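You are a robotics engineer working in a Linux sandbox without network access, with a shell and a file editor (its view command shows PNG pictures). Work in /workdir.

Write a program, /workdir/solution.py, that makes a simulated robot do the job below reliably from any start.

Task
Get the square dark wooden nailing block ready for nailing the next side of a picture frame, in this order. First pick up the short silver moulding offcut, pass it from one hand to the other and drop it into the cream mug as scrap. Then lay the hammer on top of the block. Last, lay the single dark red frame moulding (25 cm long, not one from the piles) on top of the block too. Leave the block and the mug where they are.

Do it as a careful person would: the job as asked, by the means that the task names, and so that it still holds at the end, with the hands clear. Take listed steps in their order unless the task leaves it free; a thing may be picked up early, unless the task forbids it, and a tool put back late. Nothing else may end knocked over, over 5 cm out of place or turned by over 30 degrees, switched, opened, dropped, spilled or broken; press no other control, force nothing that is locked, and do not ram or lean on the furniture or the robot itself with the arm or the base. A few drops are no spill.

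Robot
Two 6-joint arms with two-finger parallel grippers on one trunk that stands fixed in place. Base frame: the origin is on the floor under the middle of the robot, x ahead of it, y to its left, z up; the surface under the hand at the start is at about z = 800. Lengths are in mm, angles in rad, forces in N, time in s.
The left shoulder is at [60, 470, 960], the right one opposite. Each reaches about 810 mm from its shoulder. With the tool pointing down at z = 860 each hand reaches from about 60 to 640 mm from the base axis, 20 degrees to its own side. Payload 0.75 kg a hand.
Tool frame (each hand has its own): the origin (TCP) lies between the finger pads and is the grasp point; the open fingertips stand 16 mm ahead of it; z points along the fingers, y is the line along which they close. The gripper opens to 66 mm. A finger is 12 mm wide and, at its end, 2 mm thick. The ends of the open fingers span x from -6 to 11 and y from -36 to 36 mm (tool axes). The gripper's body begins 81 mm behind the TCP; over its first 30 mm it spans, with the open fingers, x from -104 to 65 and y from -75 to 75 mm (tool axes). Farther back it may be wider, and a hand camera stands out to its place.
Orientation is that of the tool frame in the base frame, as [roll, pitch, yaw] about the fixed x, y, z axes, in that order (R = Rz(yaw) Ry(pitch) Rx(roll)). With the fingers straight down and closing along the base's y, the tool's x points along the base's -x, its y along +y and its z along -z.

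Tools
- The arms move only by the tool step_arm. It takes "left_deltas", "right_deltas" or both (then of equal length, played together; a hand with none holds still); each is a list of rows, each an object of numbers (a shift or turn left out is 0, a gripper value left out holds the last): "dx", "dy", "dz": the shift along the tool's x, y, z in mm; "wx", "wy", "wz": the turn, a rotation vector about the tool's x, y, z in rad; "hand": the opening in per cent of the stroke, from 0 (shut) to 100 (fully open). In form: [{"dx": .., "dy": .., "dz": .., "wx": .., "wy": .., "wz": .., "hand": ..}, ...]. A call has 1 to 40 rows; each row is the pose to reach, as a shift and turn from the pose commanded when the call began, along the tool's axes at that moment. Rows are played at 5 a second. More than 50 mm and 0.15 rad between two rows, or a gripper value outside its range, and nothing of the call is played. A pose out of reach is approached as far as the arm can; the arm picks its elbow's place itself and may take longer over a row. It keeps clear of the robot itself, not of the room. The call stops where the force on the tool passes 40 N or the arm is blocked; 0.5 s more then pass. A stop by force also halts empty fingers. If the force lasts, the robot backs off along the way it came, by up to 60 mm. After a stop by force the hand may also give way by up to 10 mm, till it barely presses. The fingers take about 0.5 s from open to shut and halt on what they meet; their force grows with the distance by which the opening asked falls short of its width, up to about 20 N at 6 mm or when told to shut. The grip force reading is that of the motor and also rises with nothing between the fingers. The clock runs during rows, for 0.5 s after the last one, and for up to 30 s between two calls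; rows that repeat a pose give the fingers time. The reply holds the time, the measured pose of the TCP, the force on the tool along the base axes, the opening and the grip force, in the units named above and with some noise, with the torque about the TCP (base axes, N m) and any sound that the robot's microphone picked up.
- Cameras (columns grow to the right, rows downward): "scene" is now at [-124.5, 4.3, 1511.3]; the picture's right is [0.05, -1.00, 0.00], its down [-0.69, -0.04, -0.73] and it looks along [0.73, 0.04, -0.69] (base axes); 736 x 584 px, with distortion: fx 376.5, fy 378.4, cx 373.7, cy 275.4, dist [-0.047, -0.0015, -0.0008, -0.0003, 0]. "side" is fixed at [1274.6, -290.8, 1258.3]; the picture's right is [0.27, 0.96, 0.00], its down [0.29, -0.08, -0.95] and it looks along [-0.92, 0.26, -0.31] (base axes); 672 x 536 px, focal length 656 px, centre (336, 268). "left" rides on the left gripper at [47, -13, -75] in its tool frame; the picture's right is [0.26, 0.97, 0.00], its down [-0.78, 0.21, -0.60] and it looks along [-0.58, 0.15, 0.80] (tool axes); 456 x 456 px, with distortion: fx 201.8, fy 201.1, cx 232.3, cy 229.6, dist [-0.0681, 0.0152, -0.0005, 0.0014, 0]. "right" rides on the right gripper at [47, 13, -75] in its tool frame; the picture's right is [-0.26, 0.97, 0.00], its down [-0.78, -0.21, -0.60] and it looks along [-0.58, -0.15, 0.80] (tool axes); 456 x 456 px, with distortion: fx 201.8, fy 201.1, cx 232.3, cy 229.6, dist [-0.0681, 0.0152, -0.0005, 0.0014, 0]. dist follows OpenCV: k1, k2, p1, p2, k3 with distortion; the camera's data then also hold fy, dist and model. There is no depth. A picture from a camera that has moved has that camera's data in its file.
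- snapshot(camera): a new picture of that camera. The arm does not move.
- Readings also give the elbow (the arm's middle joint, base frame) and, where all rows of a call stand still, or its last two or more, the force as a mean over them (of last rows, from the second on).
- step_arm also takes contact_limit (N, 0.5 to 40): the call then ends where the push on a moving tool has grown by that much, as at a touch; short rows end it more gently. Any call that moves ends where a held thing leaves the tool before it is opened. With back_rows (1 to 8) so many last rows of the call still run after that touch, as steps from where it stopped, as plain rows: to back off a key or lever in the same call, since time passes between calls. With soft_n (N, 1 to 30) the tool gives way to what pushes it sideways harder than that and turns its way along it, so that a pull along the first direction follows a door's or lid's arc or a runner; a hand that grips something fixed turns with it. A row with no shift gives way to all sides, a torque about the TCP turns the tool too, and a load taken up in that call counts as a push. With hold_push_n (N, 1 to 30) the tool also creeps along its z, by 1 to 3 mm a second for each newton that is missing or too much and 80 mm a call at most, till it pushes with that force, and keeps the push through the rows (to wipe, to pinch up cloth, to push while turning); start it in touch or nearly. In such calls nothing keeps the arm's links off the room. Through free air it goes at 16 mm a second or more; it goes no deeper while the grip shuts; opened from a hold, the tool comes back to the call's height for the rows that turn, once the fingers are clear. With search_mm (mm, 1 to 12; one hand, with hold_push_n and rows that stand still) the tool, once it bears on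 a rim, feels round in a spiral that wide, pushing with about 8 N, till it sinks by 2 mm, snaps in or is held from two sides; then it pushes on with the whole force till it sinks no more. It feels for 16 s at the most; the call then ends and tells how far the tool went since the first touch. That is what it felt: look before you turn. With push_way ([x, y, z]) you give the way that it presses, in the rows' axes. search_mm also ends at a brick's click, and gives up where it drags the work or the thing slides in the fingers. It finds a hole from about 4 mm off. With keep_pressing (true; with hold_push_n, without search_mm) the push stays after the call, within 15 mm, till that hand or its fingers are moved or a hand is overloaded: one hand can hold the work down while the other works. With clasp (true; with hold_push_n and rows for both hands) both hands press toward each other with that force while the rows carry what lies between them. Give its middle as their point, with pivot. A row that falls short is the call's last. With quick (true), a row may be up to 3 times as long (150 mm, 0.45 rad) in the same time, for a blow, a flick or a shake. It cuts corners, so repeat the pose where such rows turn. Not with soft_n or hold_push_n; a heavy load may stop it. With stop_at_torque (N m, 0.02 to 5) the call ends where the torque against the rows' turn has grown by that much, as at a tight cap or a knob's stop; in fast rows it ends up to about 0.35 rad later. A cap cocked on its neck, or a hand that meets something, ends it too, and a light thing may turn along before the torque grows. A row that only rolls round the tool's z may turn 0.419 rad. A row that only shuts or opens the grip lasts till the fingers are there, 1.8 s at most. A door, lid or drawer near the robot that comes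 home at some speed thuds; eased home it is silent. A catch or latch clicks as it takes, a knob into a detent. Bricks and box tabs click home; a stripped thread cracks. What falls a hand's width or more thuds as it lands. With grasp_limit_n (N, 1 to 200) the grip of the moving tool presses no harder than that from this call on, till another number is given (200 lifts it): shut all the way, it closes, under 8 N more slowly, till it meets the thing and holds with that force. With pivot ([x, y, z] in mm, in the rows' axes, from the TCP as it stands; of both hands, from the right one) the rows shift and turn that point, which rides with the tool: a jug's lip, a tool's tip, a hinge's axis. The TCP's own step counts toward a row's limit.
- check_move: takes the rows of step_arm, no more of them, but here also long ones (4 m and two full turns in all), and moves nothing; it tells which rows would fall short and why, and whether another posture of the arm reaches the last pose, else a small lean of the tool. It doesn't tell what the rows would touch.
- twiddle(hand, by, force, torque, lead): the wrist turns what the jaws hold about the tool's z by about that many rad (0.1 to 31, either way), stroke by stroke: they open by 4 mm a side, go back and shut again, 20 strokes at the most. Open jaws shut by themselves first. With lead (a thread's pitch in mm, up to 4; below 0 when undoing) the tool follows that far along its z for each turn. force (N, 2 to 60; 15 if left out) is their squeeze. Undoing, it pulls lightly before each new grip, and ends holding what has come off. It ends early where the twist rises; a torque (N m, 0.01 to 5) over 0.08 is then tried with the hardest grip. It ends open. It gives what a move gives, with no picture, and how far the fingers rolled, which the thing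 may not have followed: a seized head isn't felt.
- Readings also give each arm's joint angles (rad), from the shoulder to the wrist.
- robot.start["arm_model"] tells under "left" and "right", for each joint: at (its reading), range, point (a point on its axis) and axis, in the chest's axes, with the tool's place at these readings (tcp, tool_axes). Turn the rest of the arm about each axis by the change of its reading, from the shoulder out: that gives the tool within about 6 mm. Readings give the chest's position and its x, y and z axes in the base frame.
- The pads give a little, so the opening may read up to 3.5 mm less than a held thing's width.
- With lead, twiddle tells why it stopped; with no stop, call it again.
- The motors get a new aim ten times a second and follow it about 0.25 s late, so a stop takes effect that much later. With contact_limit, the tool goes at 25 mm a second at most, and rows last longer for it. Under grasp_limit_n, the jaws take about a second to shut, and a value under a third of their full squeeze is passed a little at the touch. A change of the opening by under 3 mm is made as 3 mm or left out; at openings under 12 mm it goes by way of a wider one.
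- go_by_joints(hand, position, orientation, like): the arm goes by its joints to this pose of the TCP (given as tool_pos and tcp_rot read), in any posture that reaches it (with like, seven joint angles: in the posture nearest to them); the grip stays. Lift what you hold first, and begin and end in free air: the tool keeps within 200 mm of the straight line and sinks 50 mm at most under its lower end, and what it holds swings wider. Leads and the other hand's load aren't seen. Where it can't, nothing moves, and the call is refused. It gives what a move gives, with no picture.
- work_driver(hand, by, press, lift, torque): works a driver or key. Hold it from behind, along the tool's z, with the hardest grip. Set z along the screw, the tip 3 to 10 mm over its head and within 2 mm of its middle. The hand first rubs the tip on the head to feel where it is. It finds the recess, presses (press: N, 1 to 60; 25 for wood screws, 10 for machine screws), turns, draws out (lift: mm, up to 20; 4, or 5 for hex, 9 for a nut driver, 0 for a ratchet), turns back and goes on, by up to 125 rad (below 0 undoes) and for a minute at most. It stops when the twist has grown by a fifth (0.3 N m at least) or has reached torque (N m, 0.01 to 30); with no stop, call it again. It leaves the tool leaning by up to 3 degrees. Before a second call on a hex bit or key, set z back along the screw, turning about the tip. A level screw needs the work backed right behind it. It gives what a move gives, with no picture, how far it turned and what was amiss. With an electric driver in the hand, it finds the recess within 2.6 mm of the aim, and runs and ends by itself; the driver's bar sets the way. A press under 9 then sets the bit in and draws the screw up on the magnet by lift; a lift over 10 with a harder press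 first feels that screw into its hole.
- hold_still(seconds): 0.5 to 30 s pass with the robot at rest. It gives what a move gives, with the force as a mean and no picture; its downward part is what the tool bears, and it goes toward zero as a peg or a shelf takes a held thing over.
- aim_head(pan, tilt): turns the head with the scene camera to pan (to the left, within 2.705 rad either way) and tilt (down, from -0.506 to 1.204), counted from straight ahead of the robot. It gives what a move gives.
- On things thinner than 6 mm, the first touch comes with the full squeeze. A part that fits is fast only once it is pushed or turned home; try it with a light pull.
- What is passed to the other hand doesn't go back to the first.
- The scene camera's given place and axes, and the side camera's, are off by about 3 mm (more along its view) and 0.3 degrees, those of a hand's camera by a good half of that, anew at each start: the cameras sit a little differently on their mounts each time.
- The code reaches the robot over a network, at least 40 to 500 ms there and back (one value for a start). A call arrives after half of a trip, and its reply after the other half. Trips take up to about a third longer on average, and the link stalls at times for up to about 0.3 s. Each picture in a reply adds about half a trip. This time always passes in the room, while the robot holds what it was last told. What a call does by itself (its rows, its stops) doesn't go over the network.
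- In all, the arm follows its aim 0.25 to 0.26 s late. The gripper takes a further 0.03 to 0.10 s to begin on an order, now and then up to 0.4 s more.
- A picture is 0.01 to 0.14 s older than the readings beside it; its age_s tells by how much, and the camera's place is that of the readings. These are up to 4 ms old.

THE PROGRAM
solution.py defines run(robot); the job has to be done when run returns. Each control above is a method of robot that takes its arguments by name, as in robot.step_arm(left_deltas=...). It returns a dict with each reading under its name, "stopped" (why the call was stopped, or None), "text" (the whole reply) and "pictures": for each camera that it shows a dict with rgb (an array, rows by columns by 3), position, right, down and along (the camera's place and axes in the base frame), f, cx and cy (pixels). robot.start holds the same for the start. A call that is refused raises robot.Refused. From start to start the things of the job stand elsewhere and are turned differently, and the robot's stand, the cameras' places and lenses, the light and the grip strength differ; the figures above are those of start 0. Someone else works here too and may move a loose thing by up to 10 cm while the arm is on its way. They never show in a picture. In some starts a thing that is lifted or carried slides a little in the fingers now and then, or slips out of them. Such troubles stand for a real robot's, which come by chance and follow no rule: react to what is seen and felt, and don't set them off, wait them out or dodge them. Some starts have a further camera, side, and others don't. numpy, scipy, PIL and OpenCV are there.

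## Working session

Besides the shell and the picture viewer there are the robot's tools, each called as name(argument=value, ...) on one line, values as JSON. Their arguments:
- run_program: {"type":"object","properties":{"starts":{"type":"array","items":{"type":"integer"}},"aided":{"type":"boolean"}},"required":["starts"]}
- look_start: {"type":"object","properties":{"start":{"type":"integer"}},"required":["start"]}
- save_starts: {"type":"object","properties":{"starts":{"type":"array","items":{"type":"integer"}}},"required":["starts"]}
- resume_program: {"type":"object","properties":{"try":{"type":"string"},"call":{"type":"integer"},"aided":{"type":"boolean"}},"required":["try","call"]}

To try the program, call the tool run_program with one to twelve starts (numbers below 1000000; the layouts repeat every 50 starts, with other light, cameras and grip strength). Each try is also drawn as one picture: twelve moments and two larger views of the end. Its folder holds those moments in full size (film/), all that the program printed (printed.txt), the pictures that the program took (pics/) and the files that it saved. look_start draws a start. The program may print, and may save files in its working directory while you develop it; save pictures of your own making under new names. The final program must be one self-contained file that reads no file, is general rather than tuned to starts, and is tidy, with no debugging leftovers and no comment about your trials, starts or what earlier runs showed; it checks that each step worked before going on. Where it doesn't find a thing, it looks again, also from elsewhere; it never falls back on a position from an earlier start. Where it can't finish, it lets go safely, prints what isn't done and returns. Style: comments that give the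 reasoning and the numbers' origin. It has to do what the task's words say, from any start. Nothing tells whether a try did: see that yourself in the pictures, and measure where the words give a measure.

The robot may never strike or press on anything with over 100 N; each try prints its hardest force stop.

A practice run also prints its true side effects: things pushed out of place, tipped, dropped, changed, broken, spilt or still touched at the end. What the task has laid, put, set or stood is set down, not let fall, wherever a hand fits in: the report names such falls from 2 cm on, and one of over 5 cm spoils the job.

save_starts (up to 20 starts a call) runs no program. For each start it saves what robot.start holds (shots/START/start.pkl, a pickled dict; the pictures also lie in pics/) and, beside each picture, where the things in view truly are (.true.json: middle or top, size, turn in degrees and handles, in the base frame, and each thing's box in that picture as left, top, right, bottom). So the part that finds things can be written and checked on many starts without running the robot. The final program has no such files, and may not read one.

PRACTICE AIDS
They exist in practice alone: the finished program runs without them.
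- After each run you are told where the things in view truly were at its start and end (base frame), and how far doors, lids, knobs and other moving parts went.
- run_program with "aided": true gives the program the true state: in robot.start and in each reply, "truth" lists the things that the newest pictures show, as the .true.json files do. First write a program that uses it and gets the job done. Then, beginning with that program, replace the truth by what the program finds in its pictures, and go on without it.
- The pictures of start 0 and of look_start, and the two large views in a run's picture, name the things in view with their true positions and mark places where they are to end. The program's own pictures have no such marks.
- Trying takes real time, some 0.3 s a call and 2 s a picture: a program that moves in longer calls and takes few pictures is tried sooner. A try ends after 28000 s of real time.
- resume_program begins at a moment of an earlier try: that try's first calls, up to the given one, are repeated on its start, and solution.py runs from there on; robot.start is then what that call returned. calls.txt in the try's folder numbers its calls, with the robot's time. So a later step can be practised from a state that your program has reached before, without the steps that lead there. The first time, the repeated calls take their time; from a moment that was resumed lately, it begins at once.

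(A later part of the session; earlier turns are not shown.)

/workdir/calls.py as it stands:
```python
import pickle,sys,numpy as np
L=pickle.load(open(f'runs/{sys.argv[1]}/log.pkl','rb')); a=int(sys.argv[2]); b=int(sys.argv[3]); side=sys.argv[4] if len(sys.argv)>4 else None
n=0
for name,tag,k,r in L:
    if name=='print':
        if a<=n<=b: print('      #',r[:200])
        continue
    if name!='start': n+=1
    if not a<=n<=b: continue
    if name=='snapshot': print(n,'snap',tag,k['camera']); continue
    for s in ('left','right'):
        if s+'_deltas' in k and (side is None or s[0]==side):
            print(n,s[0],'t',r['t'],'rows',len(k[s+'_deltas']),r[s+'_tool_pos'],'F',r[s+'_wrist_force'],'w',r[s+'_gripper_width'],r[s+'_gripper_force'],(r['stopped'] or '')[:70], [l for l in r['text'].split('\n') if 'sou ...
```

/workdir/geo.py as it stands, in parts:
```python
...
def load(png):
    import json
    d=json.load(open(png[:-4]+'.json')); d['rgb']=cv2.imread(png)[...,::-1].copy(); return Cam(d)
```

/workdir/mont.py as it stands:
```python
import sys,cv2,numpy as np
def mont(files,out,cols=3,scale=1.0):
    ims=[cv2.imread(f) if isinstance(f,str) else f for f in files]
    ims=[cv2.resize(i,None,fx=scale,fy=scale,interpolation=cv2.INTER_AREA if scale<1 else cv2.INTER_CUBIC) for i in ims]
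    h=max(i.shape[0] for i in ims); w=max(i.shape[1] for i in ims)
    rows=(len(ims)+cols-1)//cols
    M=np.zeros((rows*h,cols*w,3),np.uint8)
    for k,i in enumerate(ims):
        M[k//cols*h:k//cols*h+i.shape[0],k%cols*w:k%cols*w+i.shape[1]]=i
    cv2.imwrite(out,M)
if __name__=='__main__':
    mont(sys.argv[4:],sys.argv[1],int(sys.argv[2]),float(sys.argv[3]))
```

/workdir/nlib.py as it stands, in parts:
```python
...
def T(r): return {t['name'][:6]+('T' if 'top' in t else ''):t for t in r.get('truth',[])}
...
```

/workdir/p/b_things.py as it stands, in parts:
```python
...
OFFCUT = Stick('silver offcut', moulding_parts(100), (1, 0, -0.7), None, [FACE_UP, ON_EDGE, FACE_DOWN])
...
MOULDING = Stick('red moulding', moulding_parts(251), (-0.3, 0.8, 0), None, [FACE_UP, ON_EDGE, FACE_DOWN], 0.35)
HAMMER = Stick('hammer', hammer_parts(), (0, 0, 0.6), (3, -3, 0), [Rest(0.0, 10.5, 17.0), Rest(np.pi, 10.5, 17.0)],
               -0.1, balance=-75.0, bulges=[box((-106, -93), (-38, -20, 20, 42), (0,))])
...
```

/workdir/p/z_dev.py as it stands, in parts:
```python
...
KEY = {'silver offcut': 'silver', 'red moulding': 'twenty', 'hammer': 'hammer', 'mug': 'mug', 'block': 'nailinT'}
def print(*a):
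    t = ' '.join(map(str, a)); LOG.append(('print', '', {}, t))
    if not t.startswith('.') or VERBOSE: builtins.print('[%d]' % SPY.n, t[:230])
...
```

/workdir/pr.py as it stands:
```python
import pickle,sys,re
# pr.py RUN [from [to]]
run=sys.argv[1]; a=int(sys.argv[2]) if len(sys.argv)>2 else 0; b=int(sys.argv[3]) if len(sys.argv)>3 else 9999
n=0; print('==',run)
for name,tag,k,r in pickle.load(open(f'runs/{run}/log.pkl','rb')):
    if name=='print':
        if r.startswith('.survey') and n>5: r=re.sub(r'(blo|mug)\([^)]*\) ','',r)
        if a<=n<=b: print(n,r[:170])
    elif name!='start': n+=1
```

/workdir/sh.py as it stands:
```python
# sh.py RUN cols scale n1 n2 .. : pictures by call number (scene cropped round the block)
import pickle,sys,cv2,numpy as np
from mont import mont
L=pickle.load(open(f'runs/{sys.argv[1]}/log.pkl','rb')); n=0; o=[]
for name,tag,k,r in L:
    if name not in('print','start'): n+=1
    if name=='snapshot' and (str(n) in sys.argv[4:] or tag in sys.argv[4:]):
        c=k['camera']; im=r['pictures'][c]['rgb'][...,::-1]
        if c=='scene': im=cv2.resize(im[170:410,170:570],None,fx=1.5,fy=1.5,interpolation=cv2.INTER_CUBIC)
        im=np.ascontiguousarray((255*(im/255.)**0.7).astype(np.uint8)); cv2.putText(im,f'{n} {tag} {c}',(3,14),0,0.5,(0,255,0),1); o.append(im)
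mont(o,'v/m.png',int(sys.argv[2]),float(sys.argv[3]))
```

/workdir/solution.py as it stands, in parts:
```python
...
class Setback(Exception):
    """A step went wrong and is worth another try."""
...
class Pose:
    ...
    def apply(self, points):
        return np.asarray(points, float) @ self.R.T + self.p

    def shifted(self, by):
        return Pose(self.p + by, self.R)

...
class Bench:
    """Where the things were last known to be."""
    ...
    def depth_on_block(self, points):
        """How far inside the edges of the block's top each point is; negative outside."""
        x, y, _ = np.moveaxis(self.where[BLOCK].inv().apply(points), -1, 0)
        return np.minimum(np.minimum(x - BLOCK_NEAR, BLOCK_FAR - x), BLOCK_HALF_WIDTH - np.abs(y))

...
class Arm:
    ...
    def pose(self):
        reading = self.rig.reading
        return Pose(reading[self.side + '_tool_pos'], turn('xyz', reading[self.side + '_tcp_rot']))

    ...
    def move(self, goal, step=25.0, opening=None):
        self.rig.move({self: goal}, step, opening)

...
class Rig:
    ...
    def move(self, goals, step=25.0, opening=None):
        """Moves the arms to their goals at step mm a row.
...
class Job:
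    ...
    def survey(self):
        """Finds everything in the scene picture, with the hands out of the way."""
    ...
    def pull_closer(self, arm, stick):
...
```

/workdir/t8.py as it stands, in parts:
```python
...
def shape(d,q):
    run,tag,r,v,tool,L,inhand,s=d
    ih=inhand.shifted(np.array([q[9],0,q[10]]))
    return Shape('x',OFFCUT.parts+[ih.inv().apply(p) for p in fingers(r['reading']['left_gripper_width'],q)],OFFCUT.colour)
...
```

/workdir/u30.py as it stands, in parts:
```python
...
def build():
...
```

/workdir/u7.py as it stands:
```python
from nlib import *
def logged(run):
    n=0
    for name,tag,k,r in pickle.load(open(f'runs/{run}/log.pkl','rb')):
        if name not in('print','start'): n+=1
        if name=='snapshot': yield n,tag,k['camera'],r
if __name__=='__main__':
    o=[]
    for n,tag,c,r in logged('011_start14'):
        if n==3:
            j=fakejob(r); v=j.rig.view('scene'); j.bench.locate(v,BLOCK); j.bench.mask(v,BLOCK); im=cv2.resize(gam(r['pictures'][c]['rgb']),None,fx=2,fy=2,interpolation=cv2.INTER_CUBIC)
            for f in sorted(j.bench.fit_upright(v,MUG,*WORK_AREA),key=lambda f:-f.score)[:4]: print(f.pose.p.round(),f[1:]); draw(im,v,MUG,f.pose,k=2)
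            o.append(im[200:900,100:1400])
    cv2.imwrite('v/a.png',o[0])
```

```bash
cd /workdir && python pr.py 017_start35 60 112 | cut -c1-170; python calls.py 017_start35 104 112 r | cut -c1-150; python pr.py 017_start38 0 24 | cut -c1-170;  python pr.py 017_start39 60 80 | cut -c1-170; python pr.py 017_start58 56 122 | cut -c1-170; python pr.py 017_start87 86 125 | cut -c1-170
```

```text
== 017_start35
64 .sink False left -1 xy [ 0. -0.] Fz 7.9
70 .survey red(-10 -0 0 y1 r0|t0) ham(-6 1 0 y-0 r0|t0) q0.94/1.0 q1.00/1.0 q0.49/1.0 q1.00/1.0 q0.97/1.0 mug True
72 .look ham(-1 -1 0 y-1 r0|t0) q0.96/0.4
74 .look ham(-0 0 0 y-1 r0|t0) q0.93/0.5
76 .look_at_stick setback ['q0.45/0.5']
76 .pick setback ['q0.45/0.5']
76 Setback: the hammer is not where it was seen.
80 .survey red(-10 -0 0 y1 r0|t0) ham(-5 2 -0 y-0 r0|t0) q0.94/1.0 q1.00/1.0 q0.48/1.0 q1.00/1.0 q0.97/1.0 mug True
82 .look ham(-0 -2 -0 y-2 r0|t0) q0.98/0.4
84 .look ham(-0 -0 -0 y-2 r0|t0) q0.93/0.5
86 .look ham(3 1 -0 y-2 r0|t0) q0.76/0.4
89 .sink True left 22 xy [0. 0.] Fz 7.5
93 .lifted right w-1 p40 r0 ham(3 1 1 y-2 r-1|t2) w 17.3
95 .carried ham(-1 4 2 y-2 r-0|t4) w 17.3
106 .sink True left 18 xy [3. 1.] Fz 7.7
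110 !! withdraw ['stops so far: 1, the hardest at 40 N', 'stopped in row 3 (right hand): the force on the tool passed its limit at 40 N (the readings are from after the']
104 r t 184.0 rows 2 [548.3, 21.3, 845.5] F [-6.8, -9.0, 10.9] w 17.3 33.1  []
105 r t 185.2 rows 2 [548.3, 21.1, 845.5] F [14.5, 17.7, 11.7] w 17.3 32.6  []
106 r t 186.4 rows 2 [548.2, 21.0, 845.6] F [13.5, 15.1, 7.7] w 17.3 32.8  []
      # .sink True left 18 xy [3. 1.] Fz 7.7
107 r t 187.7 rows 2 [550.2, 16.6, 845.6] F [11.1, 11.1, 10.7] w 34.8 0.0  []
108 r t 189.9 rows 7 [538.0, 10.1, 859.9] F [-0.9, -0.6, -8.8] w 35.3 0.0  []
109 r t 191.9 rows 6 [547.3, 18.6, 918.0] F [14.1, 19.1, -2.8] w 35.3 0.0  []
110 r t 193.1 rows 5 [546.9, 16.6, 936.5] F [-17.7, -21.0, -0.9] w 35.3 0.1 stopped in row 3 (right hand): the force on the tool passed its limit  []
      # !! withdraw ['stops so far: 1, the hardest at 40 N', 'stopped in row 3 (right hand): the force on the tool passed its limit at 40 N (the readi
111 r t 194.7 rows 4 [541.3, 8.2, 937.6] F [9.2, 9.7, -5.5] w 35.3 0.1  []
112 r t 200.1 rows 23 [327.3, -472.7, 1078.2] F [2.4, 0.8, -9.9] w 66.0 0.1  []
== 017_start38
3 .survey blo(-1 3 0 y1 r-0|tNone) mug(1 2 -0 y0 r0|t0) red(-3 -2 0 y-0 r0|t0) sil(-5 -1 0 y0 r0|t0) ham(0 2 0 y0 r0|t0) q1.00/1.0 q1.00/1.0 q0.99/1.0 q0.99/1.0 q0.99/1.0
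5 .look sil(11 7 0 y-1 r0|t0) q0.98/1.0
7 .look sil(9 4 0 y-1 r0|t0) q0.99/1.0
9 .look_at_stick setback ['q0.51/0.9']
9 .pick setback ['q0.51/0.9']
9 Setback: the silver offcut is not where it was seen.
13 .survey red(-3 -2 0 y-0 r0|t0) sil(-5 -1 0 y0 r0|t0) ham(0 2 0 y0 r0|t0) q0.99/1.0 q1.00/1.0 q0.99/1.0 q0.99/1.0 q0.99/1.0 mug False
15 .look sil(13 9 0 y-1 r0|t0) q1.00/1.0
17 .look sil(11 4 0 y-0 r0|t0) q1.00/1.0
19 .look sil(10 2 0 y0 r0|t0) q1.00/1.0
22 .look sil(10 2 0 y0 r0|t0) q1.00/1.0
24 .sink True left 21 xy [1. 0.] Fz 4.4
== 017_start39
62 .survey red(4 6 0 y-0 r0|t0) ham(-1 2 0 y-0 r0|t0) q1.00/1.0 q1.00/1.0 q0.67/1.0 q1.00/1.0 q0.98/1.0 mug True
64 .look ham(2 -4 0 y3 r0|t0) q0.85/1.0
66 .look ham(2 -3 0 y3 r0|t0) q0.86/1.0
68 .look_at_stick setback ['q0.42/0.8']
68 .pick setback ['q0.42/0.8']
68 Setback: the hammer is not where it was seen.
72 .survey red(5 6 0 y-0 r0|t0) ham(-2 3 -0 y-0 r0|t0) q0.99/1.0 q1.00/1.0 q0.67/1.0 q1.00/1.0 q0.98/0.9 mug True
74 .look ham(2 -0 -0 y3 r0|t0) q0.89/1.0
76 .look ham(3 -1 -0 y3 r0|t0) q0.88/1.0
78 .look ham(3 -1 -0 y3 r0|t0) q0.83/1.0
== 017_start58
60 .sink False left 3 xy [-0. -0.] Fz 7.7
66 .survey red(-6 7 0 y1 r0|t0) ham(-5 3 0 y-0 r0|t0) q1.00/1.0 q1.00/1.0 q0.53/1.0 q1.00/1.0 q1.00/1.0 mug True
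68 .look ham(9 4 0 y0 r0|t0) q0.85/0.6
70 .look ham(-3 1 0 y0 r0|t0) q0.98/0.6
74 .look ham(-2 -0 0 y-0 r0|t0) q0.92/1.0
81 .sink True left 19 xy [2. 2.] Fz 8.5
84 !! pick ['stopped in row 4 (right hand): the held thing left the tool; the commanded pose is now the measured one']
84 .pick setback []
84 Setback: the hammer slipped in the right hand.
89 .survey red(-6 7 0 y1 r0|t0) ham(-6 2 -0 y-0 r0|t0) q1.00/1.0 q1.00/1.0 q0.57/1.0 q1.00/1.0 q1.00/1.0 mug True
91 .look ham(-18 4 -0 y1 r0|t0) q1.00/0.5
93 .look ham(-4 1 -0 y0 r0|t0) q0.97/0.8
96 .look ham(-3 -1 -0 y1 r0|t0) q0.87/1.0
101 .sink True left 19 xy [1. 1.] Fz 9.1
104 !! pick ['stops so far: 1, the hardest at 40 N', 'stopped in row 3 (right hand): the force on the tool passed its limit at 40 N (the readings are from after the']
107 !! pick ['stops so far: 2, the hardest at 40 N', 'stopped in row 2 (right hand): the force on the tool passed its limit at 40 N (the readings are from after the']
109 .lifted right w1 p40 r0 ham(-3 -2 -3 y1 r-0|t3) w 17.3
110 !! carry ['stops so far: 3, the hardest at 40 N', 'stopped in row 4 (right hand): the force on the tool passed its limit at 40 N (the readings are from after the']
112 .carried ham(-5 -0 -1 y-0 r-2|t1) w 17.3
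121 .sink True left 21 xy [3. 2.] Fz 7.6
== 017_start87
86 .look ham(1 2 0 y-0 r0|t0) q0.82/1.0
92 .sink True left 19 xy [3. 2.] Fz 7.9
94 !! pick ['stopped in row 9 (right hand): the held thing left the tool; the commanded pose is now the measured one']
94 .pick setback []
94 Setback: the hammer slipped in the right hand.
99 .survey red(-6 -6 0 y-0 r0|t0) ham(6 4 -0 y-0 r0|t0) q0.83/1.0 q1.00/1.0 q0.47/1.0 q1.00/1.0 q0.91/0.9 mug True
101 .look ham(5 6 -0 y1 r0|t0) q0.86/0.6
103 .look ham(11 2 -0 y1 r0|t0) q1.00/0.3
103 .pick setback ['q1.00/0.3']
103 Setback: the hammer has been moved.
107 .survey red(-6 -6 0 y-0 r0|t0) ham(6 4 -0 y-0 r0|t0) q0.83/1.0 q1.00/1.0 q0.45/1.0 q1.00/1.0 q0.92/1.0 mug True
109 .look ham(-3 7 -0 y0 r0|t0) q0.89/1.0
111 .look ham(-0 4 -0 y-0 r0|t0) q0.89/1.0
116 .look ham(1 3 -0 y-0 r0|t0) q0.88/1.0
121 .sink True left 21 xy [-0.  1.] Fz 7.4
124 .sink True left 20 xy [2. 1.] Fz 8.9
```

```bash
cd /workdir && cat > u32.py <<'EOF'
# true place of a stick at given snapshots
from u28 import *
run=sys.argv[1]; S={'h':HAMMER,'m':MOULDING,'o':OFFCUT}[sys.argv[2]]
for n,tag,c,r in logged(run):
    if int(sys.argv[3])<=n<=int(sys.argv[4]):
        t=T(r).get(KEY[S]); print(n,tag,c,t and (t['centre'],t['yaw'],t['tilt']))
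EOF
python u32.py 017_start35 h 70 86; python u32.py 017_start38 o 0 15; python u32.py 017_start39 h 62 74; python u32.py 017_start87 h 80 111; python sh.py 017_start35 3 1 74 76 86; cp v/m.png v/a.png;  python sh.py 017_start38 3 1 7 9 19; cp v/m.png v/b.png; python sh.py 017_start39 3 1 66 68 78; cp v/m.png v/c.png; python -c "
import cv2,numpy as np
cv2.imwrite('v/m.png',np.vstack([cv2.imread(f'v/{c}.png') for c in 'abc']))"
```

```text
70 survey scene ([586.0, -214.0, 810.0], -84.0, 0)
72 look_at_stick right ([586.0, -214.0, 810.0], -84.0, 0)
74 look_at_stick right ([586.0, -214.0, 810.0], -84.0, 0)
76 look_at_stick right ([521.0, -222.0, 811.0], -78.0, 0)
80 survey scene ([521.0, -222.0, 811.0], -78.0, 0)
82 look_at_stick right ([521.0, -222.0, 811.0], -78.0, 0)
84 look_at_stick right ([521.0, -222.0, 811.0], -78.0, 0)
86 look_at_stick right ([521.0, -222.0, 811.0], -78.0, 0)
3 survey scene ([378.0, 240.0, 809.0], -118.0, 0)
5 look_at_stick left ([378.0, 240.0, 809.0], -118.0, 0)
7 look_at_stick left ([378.0, 240.0, 809.0], -118.0, 0)
9 look_at_stick left ([445.0, 288.0, 809.0], -118.0, 0)
13 survey scene ([445.0, 288.0, 809.0], -118.0, 0)
15 look_at_stick left ([445.0, 288.0, 809.0], -118.0, 0)
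62 survey scene ([593.0, -305.0, 810.0], -55.0, 0)
64 look_at_stick right ([593.0, -305.0, 810.0], -55.0, 0)
66 look_at_stick right ([593.0, -305.0, 810.0], -55.0, 0)
68 look_at_stick right ([558.0, -371.0, 811.0], -51.0, 0)
72 survey scene ([558.0, -371.0, 811.0], -51.0, 0)
74 look_at_stick right ([558.0, -371.0, 811.0], -51.0, 0)
81 look_at_stick right ([686.0, -232.0, 810.0], -29.0, 0)
86 look_at_stick right ([686.0, -232.0, 810.0], -29.0, 0)
99 survey scene ([687.0, -237.0, 811.0], -28.0, 0)
101 look_at_stick right ([687.0, -237.0, 811.0], -28.0, 0)
103 look_at_stick right ([674.0, -183.0, 811.0], -30.0, 0)
107 survey scene ([674.0, -183.0, 811.0], -30.0, 0)
109 look_at_stick right ([674.0, -183.0, 811.0], -30.0, 0)
111 look_at_stick right ([674.0, -183.0, 811.0], -30.0, 0)
```

View /workdir/v/m.png

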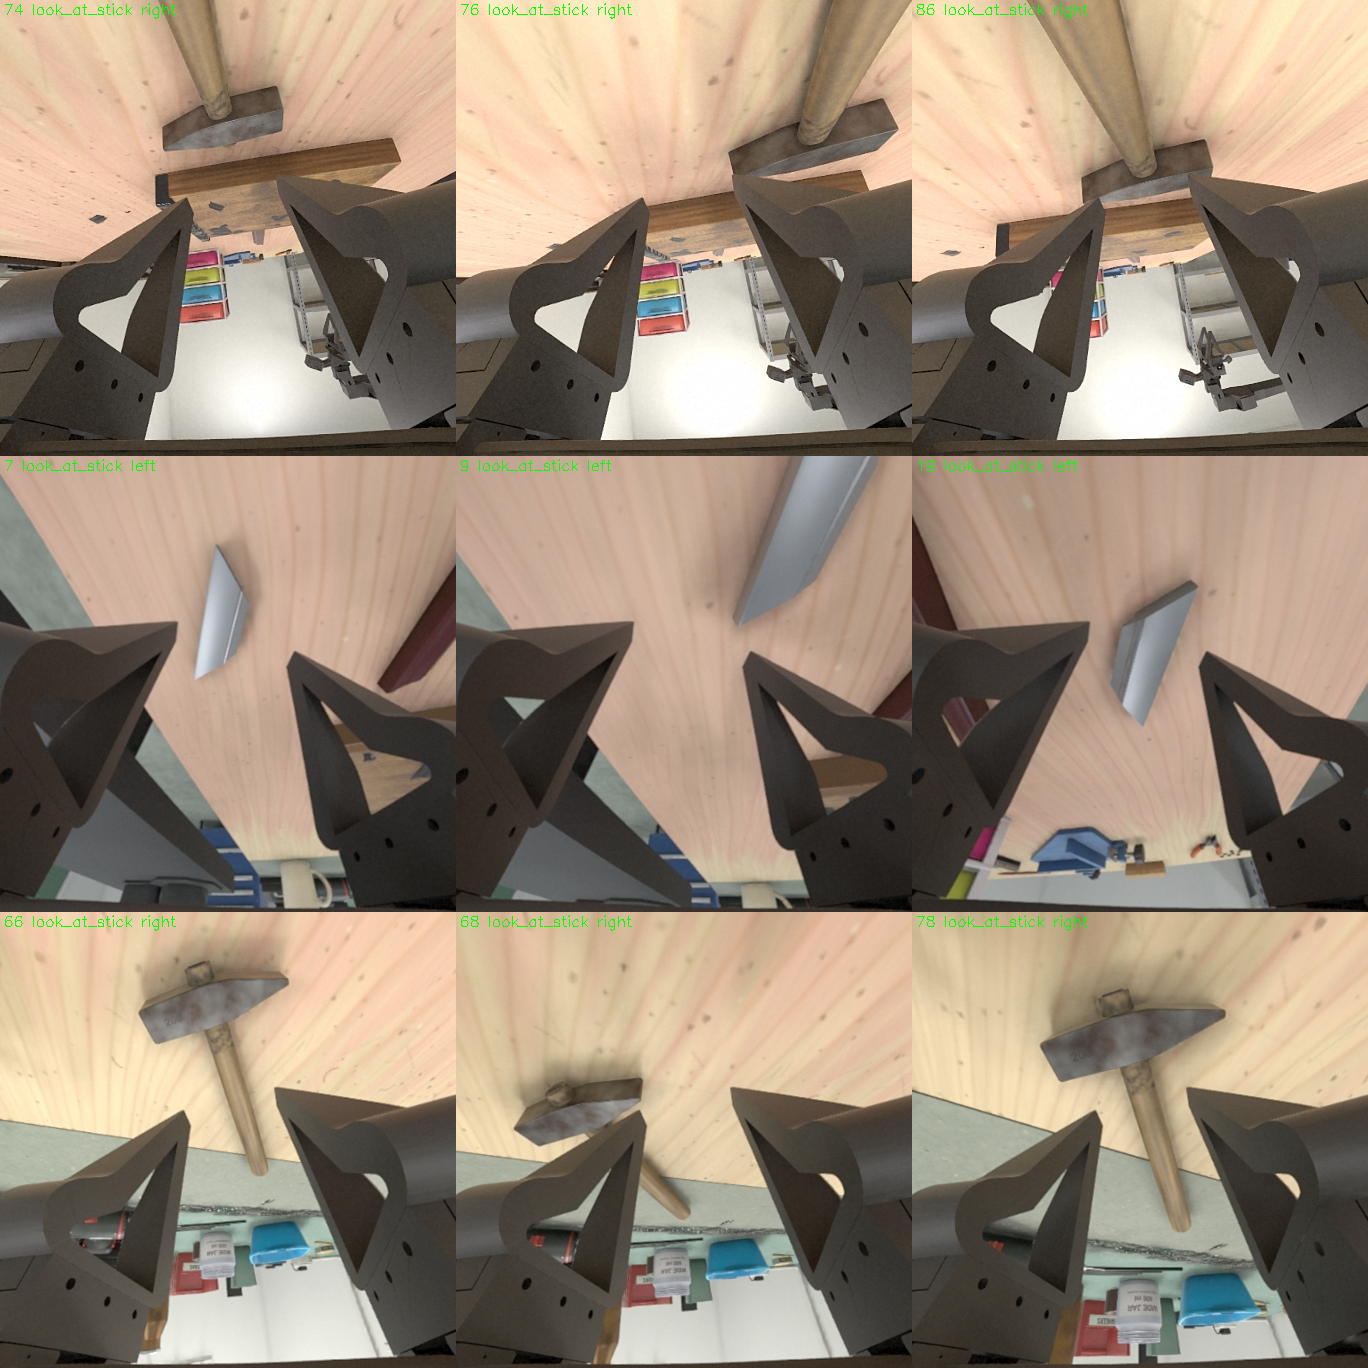

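```bash
cd /workdir && cat build.py && cat > p/zz_faults.py <<'EOF'

# ---------------------------------------------------------------- dev only: staged mishaps
FAULTS = set('FAULTSET'.split())
def once(name):
    if name in FAULTS:
        FAULTS.discard(name); print('FAULT', name); return True
def fumble(arm):
    arm.rig.robot.step_arm(**{arm.side + '_deltas': [{'hand': 100}] * 5 + [{'hand': 0}] * 4})
_drop = Job.drop_into_mug
def drop(j, arm):
    if once('setdown'): raise Setback('staged')
    if once('offcut'): fumble(arm)
    _drop(j, arm)
Job.drop_into_mug = drop
_mug = Job.look_at_mug
def mug(j, arm):
    if once('overmug'): fumble(arm)
    if once('rim'):
        arm.move(arm.pose.shifted((-30, 25, 0))); fumble(arm)
    return _mug(j, arm)
Job.look_at_mug = mug
_carry = Job.carry
def carry(j, arm, goal):
    k = arm.load.name[:3]
    if arm.load is not OFFCUT and once('edge_' + k):
        path = arm.path(arm.pose, goal, 60)
        stop = next(p for p in path if j.bench.depth_on_block((p @ arm.held).apply(arm.load.balance)) > -22)
        _carry(j, arm, stop); fumble(arm)
    _carry(j, arm, goal)
    if arm.load is not OFFCUT and once('block_' + k): fumble(arm)
Job.carry = carry
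_locate = Bench.locate
def locate(b, view, shape, *a):
    if once('miss_' + shape.name[:3]) or once('miss2_' + shape.name[:3]) or once('miss3_' + shape.name[:3]): return False
    return _locate(b, view, shape, *a)
Bench.locate = locate
_reach = Job.plan_within_reach
def reach(j, stick, planner):
    if once('pull_' + stick.name[:3]):
        j.pull_closer(planner().arm, stick); j.survey(); j.found = None
    return _reach(j, stick, planner)
Job.plan_within_reach = reach
EOF
cat > bf.sh <<'EOF'
python build.py z_dev zz_faults && sed -i "s/FAULTSET/$*/" solution.py
EOF
sh bf.sh offcut block_ham block_red; grep -n "^FAULTS" solution.py
```

```text
import sys,glob
parts=sorted(glob.glob('p/[a-g]_*.py'))+['p/%s.py'%a for a in sys.argv[1:]]
open('solution.py','w').write(''.join(open(f).read() for f in parts))
compile(open('solution.py').read(),'solution.py','exec')
1431:FAULTS = set('offcut block_ham block_red'.split())
```

run_program(starts=[75,51,64,70], aided=true)

```text
start 75: the program ran to its end; ended at 337 s after 180 calls; force stops 0; side effects: hammer was dropped, not set down; hammer was let fall 8 cm into its place; picture: runs/018_start75/film.png
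truly, at the start (base frame, mm): silver moulding offcut middle [363.0, 397.0, 809.0], turned -22.0 degrees; mug middle [283.0, -170.0, 847.0], turned 108.0 degrees; hammer middle [544.0, -253.0, 810.0], turned -45.0 degrees; nailing block top [522.0, 50.0, 830.0], turned -91.0 degrees; twenty-five centimetre red frame moulding middle [558.0, 270.0, 809.0], turned -5.0 degrees; nailing block middle [530.0, 50.0, 818.0], turned -90.0 degrees
truly, at the end (base frame, mm): silver moulding offcut middle [291.0, -178.0, 837.0], turned -106.0 degrees; mug middle [283.0, -171.0, 847.0], turned 108.0 degrees; hammer middle [475.0, 42.0, 841.0], turned 5.0 degrees; nailing block top [522.0, 50.0, 830.0], turned -91.0 degrees; twenty-five centimetre red frame moulding middle [558.0, 270.0, 809.0], turned -5.0 degrees; drill speed switch middle [423.0, -537.0, 826.0], slid to 0.0 (shut 0.0, open 10.0); cordless drill middle [423.0, -610.0, 825.0], turned -3.0 degrees; charcoal picture frame middle [294.0, -624.0, 827.0], turned -92.0 degrees; drill trigger middle [448.0, -607.0, 825.0], slid to -0.0 (shut 0.0, open 8.0); black picture frame middle [292.0, -622.0, 809.0], turned -90.0 degrees; drill clutch ring middle [487.0, -568.0, 825.0], turned to -0.0 degrees (shut 0.0, open 288.0); drill chuck middle [520.0, -570.0, 824.0], turned to -0.0 degrees (shut 0.0, open 360.0); rear battery catch middle [386.0, -699.0, 826.0], turned to -0.0 degrees (shut 0.0, open 10.0); drill battery middle [414.0, -699.0, 825.0], turned -3.0 degrees; black spacer strip middle [566.0, -670.0, 803.0], turned -161.0 degrees; black spacer strip middle [582.0, -655.0, 803.0], turned -161.0 degrees
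truly, parts that move: drill speed switch slides from 0 (shut) to 10 (open) mm: 0 at the start, 0 to 0 on the way, 0 at the end; drill trigger slides from 0 (shut) to 8 (open) mm: -0 at the start, -0 to -0 on the way, -0 at the end; drill clutch ring turns from 0 (shut) to 288 (open) degrees: -0 at the start, -0 to -0 on the way, -0 at the end; drill chuck turns from 0 (shut) to 360 (open) degrees: -0 at the start, -0 to -0 on the way, -0 at the end; rear battery catch turns from 0 (shut) to 10 (open) degrees: -0 at the start, -0 to -0 on the way, -0 at the end; blue mini drawer slides from 0 (shut) to 88 (open) mm: -0 at the start, -0 to -0 on the way, -0 at the end; red mini drawer slides from 0 (shut) to 88 (open) mm: 0 at the start, 0 to 0 on the way, 0 at the end; front clamp screw turns from 0 (shut) to 1440 (open) degrees: 0 at the start, 0 to 0 on the way, 0 at the end
[45] FAULT offcut
[48] Setback: the silver offcut slipped in the right hand.
[64] !! pull_closer ['stopped in row 4 (right hand): the held thing left the tool; the commanded pose is now the measured one']
[64] Setback: stopped in row 4 (right hand): the held thing left the tool; the commanded pose is now the measured one.
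[84] pulled silver offcut
[146] FAULT block_ham
[149] Setback: the hammer slipped in the right hand.
[156] Setback: the hammer is not where it was seen.
[161] Setback: the hammer is not where it was seen.
[166] Setback: the hammer is not where it was seen.
[171] Setback: the hammer is not where it was seen.
[176] Setback: the hammer is not where it was seen.
[180] Not done: the hammer onto the block; the moulding onto the block; the last check of the hammer.
[180] t 337.4 cpu 62

start 51: the program ran to its end; ended at 376 s after 170 calls; force stops 0; side effects: hammer was dropped, not set down; hammer was let fall 5 cm into its place; picture: runs/018_start51/film.png
truly, at the start (base frame, mm): silver moulding offcut middle [299.0, 399.0, 809.0], turned -2.0 degrees; mug middle [279.0, -286.0, 847.0], turned -65.0 degrees; hammer middle [584.0, -248.0, 810.0], turned -61.0 degrees; nailing block top [522.0, 50.0, 830.0], turned -91.0 degrees; twenty-five centimetre red frame moulding middle [503.0, 356.0, 809.0], turned -125.0 degrees; nailing block middle [530.0, 50.0, 818.0], turned -90.0 degrees
truly, at the end (base frame, mm): silver moulding offcut middle [273.0, -256.0, 837.0], turned 83.0 degrees; mug middle [280.0, -283.0, 847.0], turned -65.0 degrees; hammer middle [440.0, 17.0, 857.0], turned 17.0 degrees; nailing block top [522.0, 50.0, 830.0], turned -91.0 degrees; twenty-five centimetre red frame moulding middle [503.0, 356.0, 809.0], turned -125.0 degrees; drill speed switch middle [423.0, -537.0, 826.0], slid to 0.0 (shut 0.0, open 10.0); cordless drill middle [423.0, -610.0, 825.0], turned -3.0 degrees; charcoal picture frame middle [294.0, -624.0, 827.0], turned -92.0 degrees; drill trigger middle [448.0, -608.0, 825.0], slid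 to -0.0 (shut 0.0, open 8.0); black picture frame middle [292.0, -622.0, 809.0], turned -90.0 degrees; drill clutch ring middle [487.0, -568.0, 825.0], turned to -0.0 degrees (shut 0.0, open 288.0); drill chuck middle [520.0, -570.0, 824.0], turned to -0.0 degrees (shut 0.0, open 360.0); rear battery catch middle [385.0, -699.0, 826.0], turned to -0.0 degrees (shut 0.0, open 10.0); drill battery middle [414.0, -699.0, 825.0], turned -3.0 degrees; black spacer strip middle [566.0, -671.0, 803.0], turned -161.0 degrees; black spacer strip middle [581.0, -655.0, 803.0], turned -161.0 degrees
truly, parts that move: drill speed switch slides from 0 (shut) to 10 (open) mm: 0 at the start, 0 to 0 on the way, 0 at the end; drill trigger slides from 0 (shut) to 8 (open) mm: -0 at the start, -0 to -0 on the way, -0 at the end; drill clutch ring turns from 0 (shut) to 288 (open) degrees: -0 at the start, -0 to -0 on the way, -0 at the end; drill chuck turns from 0 (shut) to 360 (open) degrees: -0 at the start, -0 to -0 on the way, -0 at the end; rear battery catch turns from 0 (shut) to 10 (open) degrees: -0 at the start, -0 to -0 on the way, -0 at the end; front clamp screw turns from 0 (shut) to 1440 (open) degrees: 0 at the start, 0 to 0 on the way, 0 at the end; red mini drawer slides from 0 (shut) to 88 (open) mm: 0 at the start, 0 to 0 on the way, 0 at the end; blue mini drawer slides from 0 (shut) to 88 (open) mm: -0 at the start, -0 to -0 on the way, -0 at the end
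[41] FAULT offcut
[44] Setback: the silver offcut slipped in the right hand.
[52] Setback: the silver offcut is not where it was seen.
[119] FAULT block_ham
[122] Setback: the hammer slipped in the right hand.
[131] Setback: the hammer has been moved.
[139] Setback: the hammer has been moved.
[147] Setback: the hammer is not where it was seen.
[160] Setback: the hammer is not where it was seen.
[166] Setback: the hammer has been moved.
[170] Not done: the hammer onto the block; the moulding onto the block; the last check of the hammer.
[170] t 375.7 cpu 59

start 64: the program ran to its end; ended at 243 s after 123 calls; force stops 1, the hardest at 40 N; side effects: offcut on the floor; picture: runs/018_start64/film.png
truly, at the start (base frame, mm): silver moulding offcut middle [303.0, 388.0, 809.0], turned -150.0 degrees; mug middle [330.0, -239.0, 847.0], turned -57.0 degrees; hammer middle [539.0, -225.0, 810.0], turned -135.0 degrees; nailing block top [522.0, 50.0, 830.0], turned -91.0 degrees; twenty-five centimetre red frame moulding middle [454.0, 312.0, 809.0], turned 101.0 degrees; nailing block middle [530.0, 50.0, 818.0], turned -90.0 degrees
truly, at the end (base frame, mm): silver moulding offcut middle [252.0, 191.0, 9.0], turned 22.0 degrees; mug middle [330.0, -239.0, 847.0], turned -57.0 degrees; hammer middle [539.0, -225.0, 810.0], turned -135.0 degrees; nailing block top [522.0, 50.0, 830.0], turned -91.0 degrees; twenty-five centimetre red frame moulding middle [454.0, 312.0, 809.0], turned 101.0 degrees; drill speed switch middle [423.0, -537.0, 826.0], slid to 0.0 (shut 0.0, open 10.0); cordless drill middle [423.0, -610.0, 825.0], turned -3.0 degrees; charcoal picture frame middle [294.0, -624.0, 827.0], turned -92.0 degrees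; drill trigger middle [448.0, -608.0, 825.0], slid to -0.0 (shut 0.0, open 8.0); black picture frame middle [292.0, -622.0, 809.0], turned -90.0 degrees; drill clutch ring middle [487.0, -568.0, 825.0], turned to -0.0 degrees (shut 0.0, open 288.0); drill chuck middle [520.0, -570.0, 824.0], turned to -0.0 degrees (shut 0.0, open 360.0); rear battery catch middle [385.0, -699.0, 826.0], turned to -0.0 degrees (shut 0.0, open 10.0); drill battery middle [414.0, -699.0, 825.0], turned -3.0 degrees; black spacer strip middle [566.0, -671.0, 803.0], turned -161.0 degrees; black spacer strip middle [581.0, -655.0, 803.0], turned -161.0 degrees
truly, parts that move: drill speed switch slides from 0 (shut) to 10 (open) mm: 0 at the start, 0 to 0 on the way, 0 at the end; drill trigger slides from 0 (shut) to 8 (open) mm: -0 at the start, -0 to -0 on the way, -0 at the end; drill clutch ring turns from 0 (shut) to 288 (open) degrees: -0 at the start, -0 to -0 on the way, -0 at the end; drill chuck turns from 0 (shut) to 360 (open) degrees: -0 at the start, -0 to -0 on the way, -0 at the end; rear battery catch turns from 0 (shut) to 10 (open) degrees: -0 at the start, -0 to -0 on the way, -0 at the end; front clamp screw turns from 0 (shut) to 1440 (open) degrees: 0 at the start, 0 to 0 on the way, 0 at the end; red mini drawer slides from 0 (shut) to 88 (open) mm: 0 at the start, 0 to 0 on the way, 0 at the end; blue mini drawer slides from 0 (shut) to 88 (open) mm: -0 at the start, -0 to -0 on the way, -0 at the end
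[51] FAULT offcut
[52] !! fumble ['heard: thud, thud']
[54] Setback: the silver offcut slipped in the right hand.
[66] Setback: the silver offcut is not where it was seen.
[78] Setback: the silver offcut is not where it was seen.
[80] !! withdraw ['stops so far: 1, the hardest at 40 N', 'stopped in row 1 (right hand): the force on the tool passed its limit at 40 N (the readings are from after the']
[93] Setback: the silver offcut is not where it was seen.
[105] Setback: the silver offcut is not where it was seen.
[115] Setback: the silver offcut is not where it was seen.
[123] Not done: the offcut from hand to hand and into the mug; the hammer onto the block; the moulding onto the block; the last check of the hammer.
[123] t 243.0 cpu 56

start 70: the program ran to its end; ended at 336 s after 211 calls; force stops 1, the hardest at 52 N; side effects: none; picture: runs/018_start70/film.png
truly, at the start (base frame, mm): silver moulding offcut middle [352.0, 413.0, 809.0], turned 113.0 degrees; mug middle [317.0, -359.0, 847.0], turned -129.0 degrees; hammer middle [548.0, -264.0, 810.0], turned -134.0 degrees; nailing block top [522.0, 0.0, 830.0], turned -91.0 degrees; twenty-five centimetre red frame moulding middle [560.0, 225.0, 809.0], turned -5.0 degrees; nailing block middle [530.0, 0.0, 818.0], turned -90.0 degrees; drill speed switch middle [423.0, -587.0, 826.0], slid to 0.0 (shut 0.0, open 10.0)
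truly, at the end (base frame, mm): silver moulding offcut middle [277.0, -273.0, 809.0], turned 41.0 degrees; mug middle [318.0, -368.0, 847.0], turned -138.0 degrees; hammer middle [548.0, -264.0, 810.0], turned -134.0 degrees; nailing block top [522.0, 0.0, 830.0], turned -91.0 degrees; twenty-five centimetre red frame moulding middle [560.0, 225.0, 809.0], turned -5.0 degrees; drill speed switch middle [423.0, -587.0, 826.0], slid to 0.0 (shut 0.0, open 10.0); cordless drill middle [423.0, -660.0, 825.0], turned -3.0 degrees; charcoal picture frame middle [294.0, -674.0, 827.0], turned -92.0 degrees; drill clutch ring middle [487.0, -618.0, 825.0], turned to -0.0 degrees (shut 0.0, open 288.0); drill trigger middle [448.0, -657.0, 825.0], slid to -0.0 (shut 0.0, open 8.0); black picture frame middle [292.0, -672.0, 809.0], turned -90.0 degrees; drill chuck middle [520.0, -620.0, 824.0], turned to -0.0 degrees (shut 0.0, open 360.0); rear battery catch middle [386.0, -749.0, 826.0], turned to -0.0 degrees (shut 0.0, open 10.0); drill battery middle [414.0, -749.0, 825.0], turned -3.0 degrees; front clamp screw middle [508.0, 710.0, 823.0], turned to 0.0 degrees (shut 0.0, open 1440.0); front clamp jaw middle [560.0, 710.0, 821.0], slid to 0.0 (shut 0.0, open 12.0)
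truly, parts that move: drill speed switch slides from 0 (shut) to 10 (open) mm: 0 at the start, 0 to 0 on the way, 0 at the end; drill clutch ring turns from 0 (shut) to 288 (open) degrees: -0 at the start, -0 to -0 on the way, -0 at the end; drill trigger slides from 0 (shut) to 8 (open) mm: -0 at the start, -0 to -0 on the way, -0 at the end; drill chuck turns from 0 (shut) to 360 (open) degrees: -0 at the start, -0 to -0 on the way, -0 at the end; rear battery catch turns from 0 (shut) to 10 (open) degrees: -0 at the start, -0 to -0 on the way, -0 at the end; front clamp screw turns from 0 (shut) to 1440 (open) degrees: 0 at the start, 0 to 0 on the way, 0 at the end; front clamp jaw slides from 0 (shut) to 12 (open) mm: 0 at the start, 0 to 0 on the way, 0 at the end; red mini drawer slides from 0 (shut) to 88 (open) mm: 0 at the start, 0 to 0 on the way, 0 at the end
[46] FAULT offcut
[49] Setback: the silver offcut slipped in the right hand.
[70] !! pick ['stopped in row 8 (right hand): the held thing left the tool; the commanded pose is now the measured one']
[70] Setback: the silver offcut slipped in the right hand.
[106] Setback: the offcut did not go into the mug.
[150] !! drop_into_mug ['right hand out of reach, approached as far as the arm can: row 14 (row 14: joint 5 at its end (1 is at the sho']
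[153] !! drop_into_mug ['right hand out of reach, approached as far as the arm can: row 6 (row 6: joint 5 at its end (1 is at the shoul']
[153] Setback: an arm fell short.
[177] !! come_down ['stops so far: 1, the hardest at 52 N', 'stopped in row 5 (right hand): the force on the tool passed its limit at 52 N (the readings are from after the']
[177] Setback: stopped in row 5 (right hand): the force on the tool passed its limit at 52 N (the readings are from after the stop); the commanded pose is now the measured one.
[205] !! pick ['stops so far: 1, the hardest at 52 N', 'stopped in row 8 (right hand): the held thing left the tool; the commanded pose is now the measured one']
[205] Setback: the silver offcut slipped in the right hand.
[211] Not done: the offcut from hand to hand and into the mug; the hammer onto the block; the moulding onto the block; the last check of the hammer.
[211] t 335.6 cpu 43
```

```bash
cd /workdir && python pr.py 018_start75 44 180 | cut -c1-190; python pr.py 018_start51 118 170 | cut -c1-190
```

```text
== 018_start75
45 FAULT offcut
47 .load [-1. -0. 76.] q0.48/0.2
48 Setback: the silver offcut slipped in the right hand.
52 .survey sil(3 5 0 y176 r180|t0) red(5 5 0 y-0 r0|t0) ham(1 5 0 y-0 r0|t0) q0.98/1.0 q1.00/1.0 q0.43/1.0 q1.00/1.0 q0.99/1.0 q0.98/0.7 mug False
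54 .look sil(17 2 0 y-180 r180|t0) q0.95/0.7
56 .look sil(4 3 0 y-178 r180|t0) q0.99/0.9
62 .sink True left 27 xy [-0.  3.] Fz 10.1
64 !! pull_closer ['stopped in row 4 (right hand): the held thing left the tool; the commanded pose is now the measured one']
64 .pull_closer setback []
64 Setback: stopped in row 4 (right hand): the held thing left the tool; the commanded pose is now the measured one.
69 .survey sil(5 4 0 y175 r180|t0) red(5 5 0 y-0 r0|t0) ham(1 5 0 y-0 r0|t0) q0.96/1.0 q1.00/1.0 q0.44/1.0 q1.00/1.0 q0.99/1.0 q0.98/0.7 mug False
71 .look sil(8 -2 0 y-176 r180|t0) q0.96/0.3
73 .look sil(2 -3 0 y-172 r180|t0) q0.96/0.7
80 .sink True left 17 xy [3. 1.] Fz 6.8
84 pulled silver offcut
89 .survey sil(3 4 0 y179 r180|t0) red(6 5 0 y-0 r0|t0) ham(1 5 0 y-0 r0|t0) q0.98/1.0 q0.99/1.0 q0.44/1.0 q1.00/1.0 q0.98/1.0 q0.98/1.0 mug False
91 .look sil(12 1 0 y-179 r180|t0) q1.00/1.0
93 .look sil(8 2 0 y-177 r180|t0) q1.00/1.0
95 .look sil(5 4 0 y-176 r180|t0) q0.97/1.0
97 .look sil(3 4 0 y-176 r180|t0) q0.96/1.0
99 .sink True left 24 xy [ 1. -1.] Fz 6.5
105 .lifted right w-1 p30 r0 sil(3 4 4 y-178 r180|t1) w 29.0
106 .load [-50.   1.  38.] q0.86/0.7
109 .mug False mug(3 4 -0 y-0 r0|t0) sil(2 4 -6 y179 r13|t95) q1.00/0.3
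111 .load [-50.   1.  38.] q0.42/0.7
114 .mug True mug(-0 -5 0 y0 r0|t0) sil(2 4 -6 y175 r19|t95) q1.00/0.4
125 .sink True left 4 xy [-0. -0.] Fz 2.5
130 .survey red(6 5 0 y-0 r0|t0) ham(1 5 0 y-0 r0|t0) q0.98/1.0 q1.00/1.0 q0.58/1.0 q1.00/1.0 q0.98/1.0 mug True
132 .look ham(12 -1 0 y2 r0|t0) q0.94/0.8
134 .look ham(7 1 0 y3 r0|t0) q0.93/0.8
137 .look ham(4 2 0 y3 r0|t0) q0.90/1.0
140 .sink True left 25 xy [-2. -0.] Fz 4.9
144 .lifted right w1 p30 r0 ham(5 4 4 y3 r-1|t0) w 17.2
146 .carried ham(7 3 -6 y3 r1|t11) w 17.2
146 FAULT block_ham
149 Setback: the hammer slipped in the right hand.
154 .survey red(6 5 0 y-0 r0|t0) ham(128 21 -0 y-174 r0|t90) q0.98/1.0 q1.00/1.0 q0.55/1.0 q1.00/1.0 q0.61/0.9 mug True
156 .look_at_stick setback ['q0.54/0.2']
156 .pick setback ['q0.54/0.2']
156 Setback: the hammer is not where it was seen.
159 .survey red(6 5 0 y-0 r0|t0) ham(127 23 -0 y-174 r0|t90) q0.98/1.0 q1.00/1.0 q0.54/1.0 q1.00/1.0 q0.60/0.9 mug True
161 .look_at_stick setback ['q0.43/0.4']
161 .pick setback ['q0.43/0.4']
161 Setback: the hammer is not where it was seen.
164 .survey red(6 5 0 y-0 r0|t0) ham(129 22 -0 y-174 r-0|t90) q0.99/1.0 q1.00/1.0 q0.56/1.0 q1.00/1.0 q0.57/0.9 mug True
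166 .look_at_stick setback ['q0.57/0.1']
166 .pick setback ['q0.57/0.1']
166 Setback: the hammer is not where it was seen.
169 .survey red(5 5 0 y-0 r0|t0) ham(128 18 -0 y-175 r-0|t90) q0.98/1.0 q1.00/1.0 q0.55/1.0 q1.00/1.0 q0.59/0.9 mug True
171 .look_at_stick setback ['q0.44/0.3']
171 .pick setback ['q0.44/0.3']
171 Setback: the hammer is not where it was seen.
174 .survey red(6 5 0 y-0 r0|t0) ham(140 20 -0 y-173 r0|t90) q0.99/1.0 q1.00/1.0 q0.54/1.0 q1.00/1.0 q0.62/0.9 mug True
176 .look_at_stick setback ['q0.62/0.1']
176 .pick setback ['q0.62/0.1']
176 Setback: the hammer is not where it was seen.
179 .survey red(5 5 0 y-0 r0|t0) ham(128 20 -0 y-174 r0|t90) q0.98/1.0 q1.00/1.0 q0.57/1.0 q1.00/1.0 q0.62/0.9 mug True
180 Not done: the hammer onto the block; the moulding onto the block; the last check of the hammer.
180 t 337.4 cpu 62
== 018_start51
119 .carried ham(-1 0 1 y1 r-1|t1) w 17.3
119 FAULT block_ham
122 Setback: the hammer slipped in the right hand.
127 .survey red(5 -1 0 y-1 r0|t0) ham(-9 1 -35 y-1 r-180|t26) q0.97/1.0 q1.00/1.0 q0.52/1.0 q0.99/1.0 q0.82/0.9 mug True
129 .look ham(-41 -1 -35 y1 r-180|t26) q0.66/0.5
131 .look ham(1 1 -35 y-2 r0|t26) q0.58/1.0
131 .pick setback ['q0.58/1.0']
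131 Setback: the hammer has been moved.
135 .survey red(5 -0 0 y-1 r0|t0) ham(53 -1 -16 y-4 r180|t26) q0.97/1.0 q1.00/1.0 q0.51/1.0 q0.99/1.0 q0.84/0.7 mug True
137 .look ham(35 1 -16 y-1 r180|t26) q0.76/0.7
139 .look ham(-6 1 -16 y-1 r180|t26) q0.58/0.6
139 .pick setback ['q0.58/0.6']
139 Setback: the hammer has been moved.
143 .survey red(5 -1 0 y-1 r0|t0) ham(-9 1 -35 y-1 r-180|t26) q0.97/1.0 q1.00/1.0 q0.51/1.0 q0.99/1.0 q0.84/0.9 mug True
145 .look ham(-15 -0 -35 y3 r0|t26) q0.50/0.6
147 .look_at_stick setback ['q0.40/0.5']
147 .pick setback ['q0.40/0.5']
147 Setback: the hammer is not where it was seen.
151 .survey red(5 -1 0 y-1 r0|t0) ham(53 -1 -16 y-4 r180|t26) q0.97/1.0 q1.00/1.0 q0.51/1.0 q0.99/1.0 q0.84/0.7 mug True
153 .look ham(52 -0 -16 y-1 r180|t26) q0.65/0.7
155 .look ham(28 -1 -16 y-2 r180|t26) q0.67/0.6
160 .look_at_stick setback ['q0.43/1.0']
160 .pick setback ['q0.43/1.0']
160 Setback: the hammer is not where it was seen.
164 .survey red(5 -0 0 y-1 r0|t0) ham(53 -1 -16 y-5 r-180|t26) q0.97/1.0 q1.00/1.0 q0.52/1.0 q0.99/1.0 q0.85/0.7 mug True
166 .look ham(9 -13 -16 y-1 r-180|t26) q0.71/0.6
166 .pick setback ['q0.71/0.6']
166 Setback: the hammer has been moved.
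169 .survey red(5 -0 0 y-1 r0|t0) ham(54 -1 -16 y-5 r180|t26) q0.97/1.0 q1.00/1.0 q0.51/1.0 q0.99/1.0 q0.84/0.7 mug True
170 Not done: the hammer onto the block; the moulding onto the block; the last check of the hammer.
170 t 375.7 cpu 59
```

```bash
cd /workdir && python sh.py 018_start75 4 0.85 152 153 154 155 156 161; cp v/m.png v/a.png;  python sh.py 018_start51 4 0.85 125 126 127 128 129 130 131 145 147 158 160; cp v/m.png v/b.png;  python -c "
import cv2,numpy as np
a,b=[cv2.imread(f'v/{c}.png') for c in 'ab']; w=max(a.shape[1],b.shape[1])
cv2.imwrite('v/m.png',np.vstack([np.pad(x,((0,0),(0,w-x.shape[1]),(0,0))) for x in (a,b)]))"
```

```text
(no output)
```

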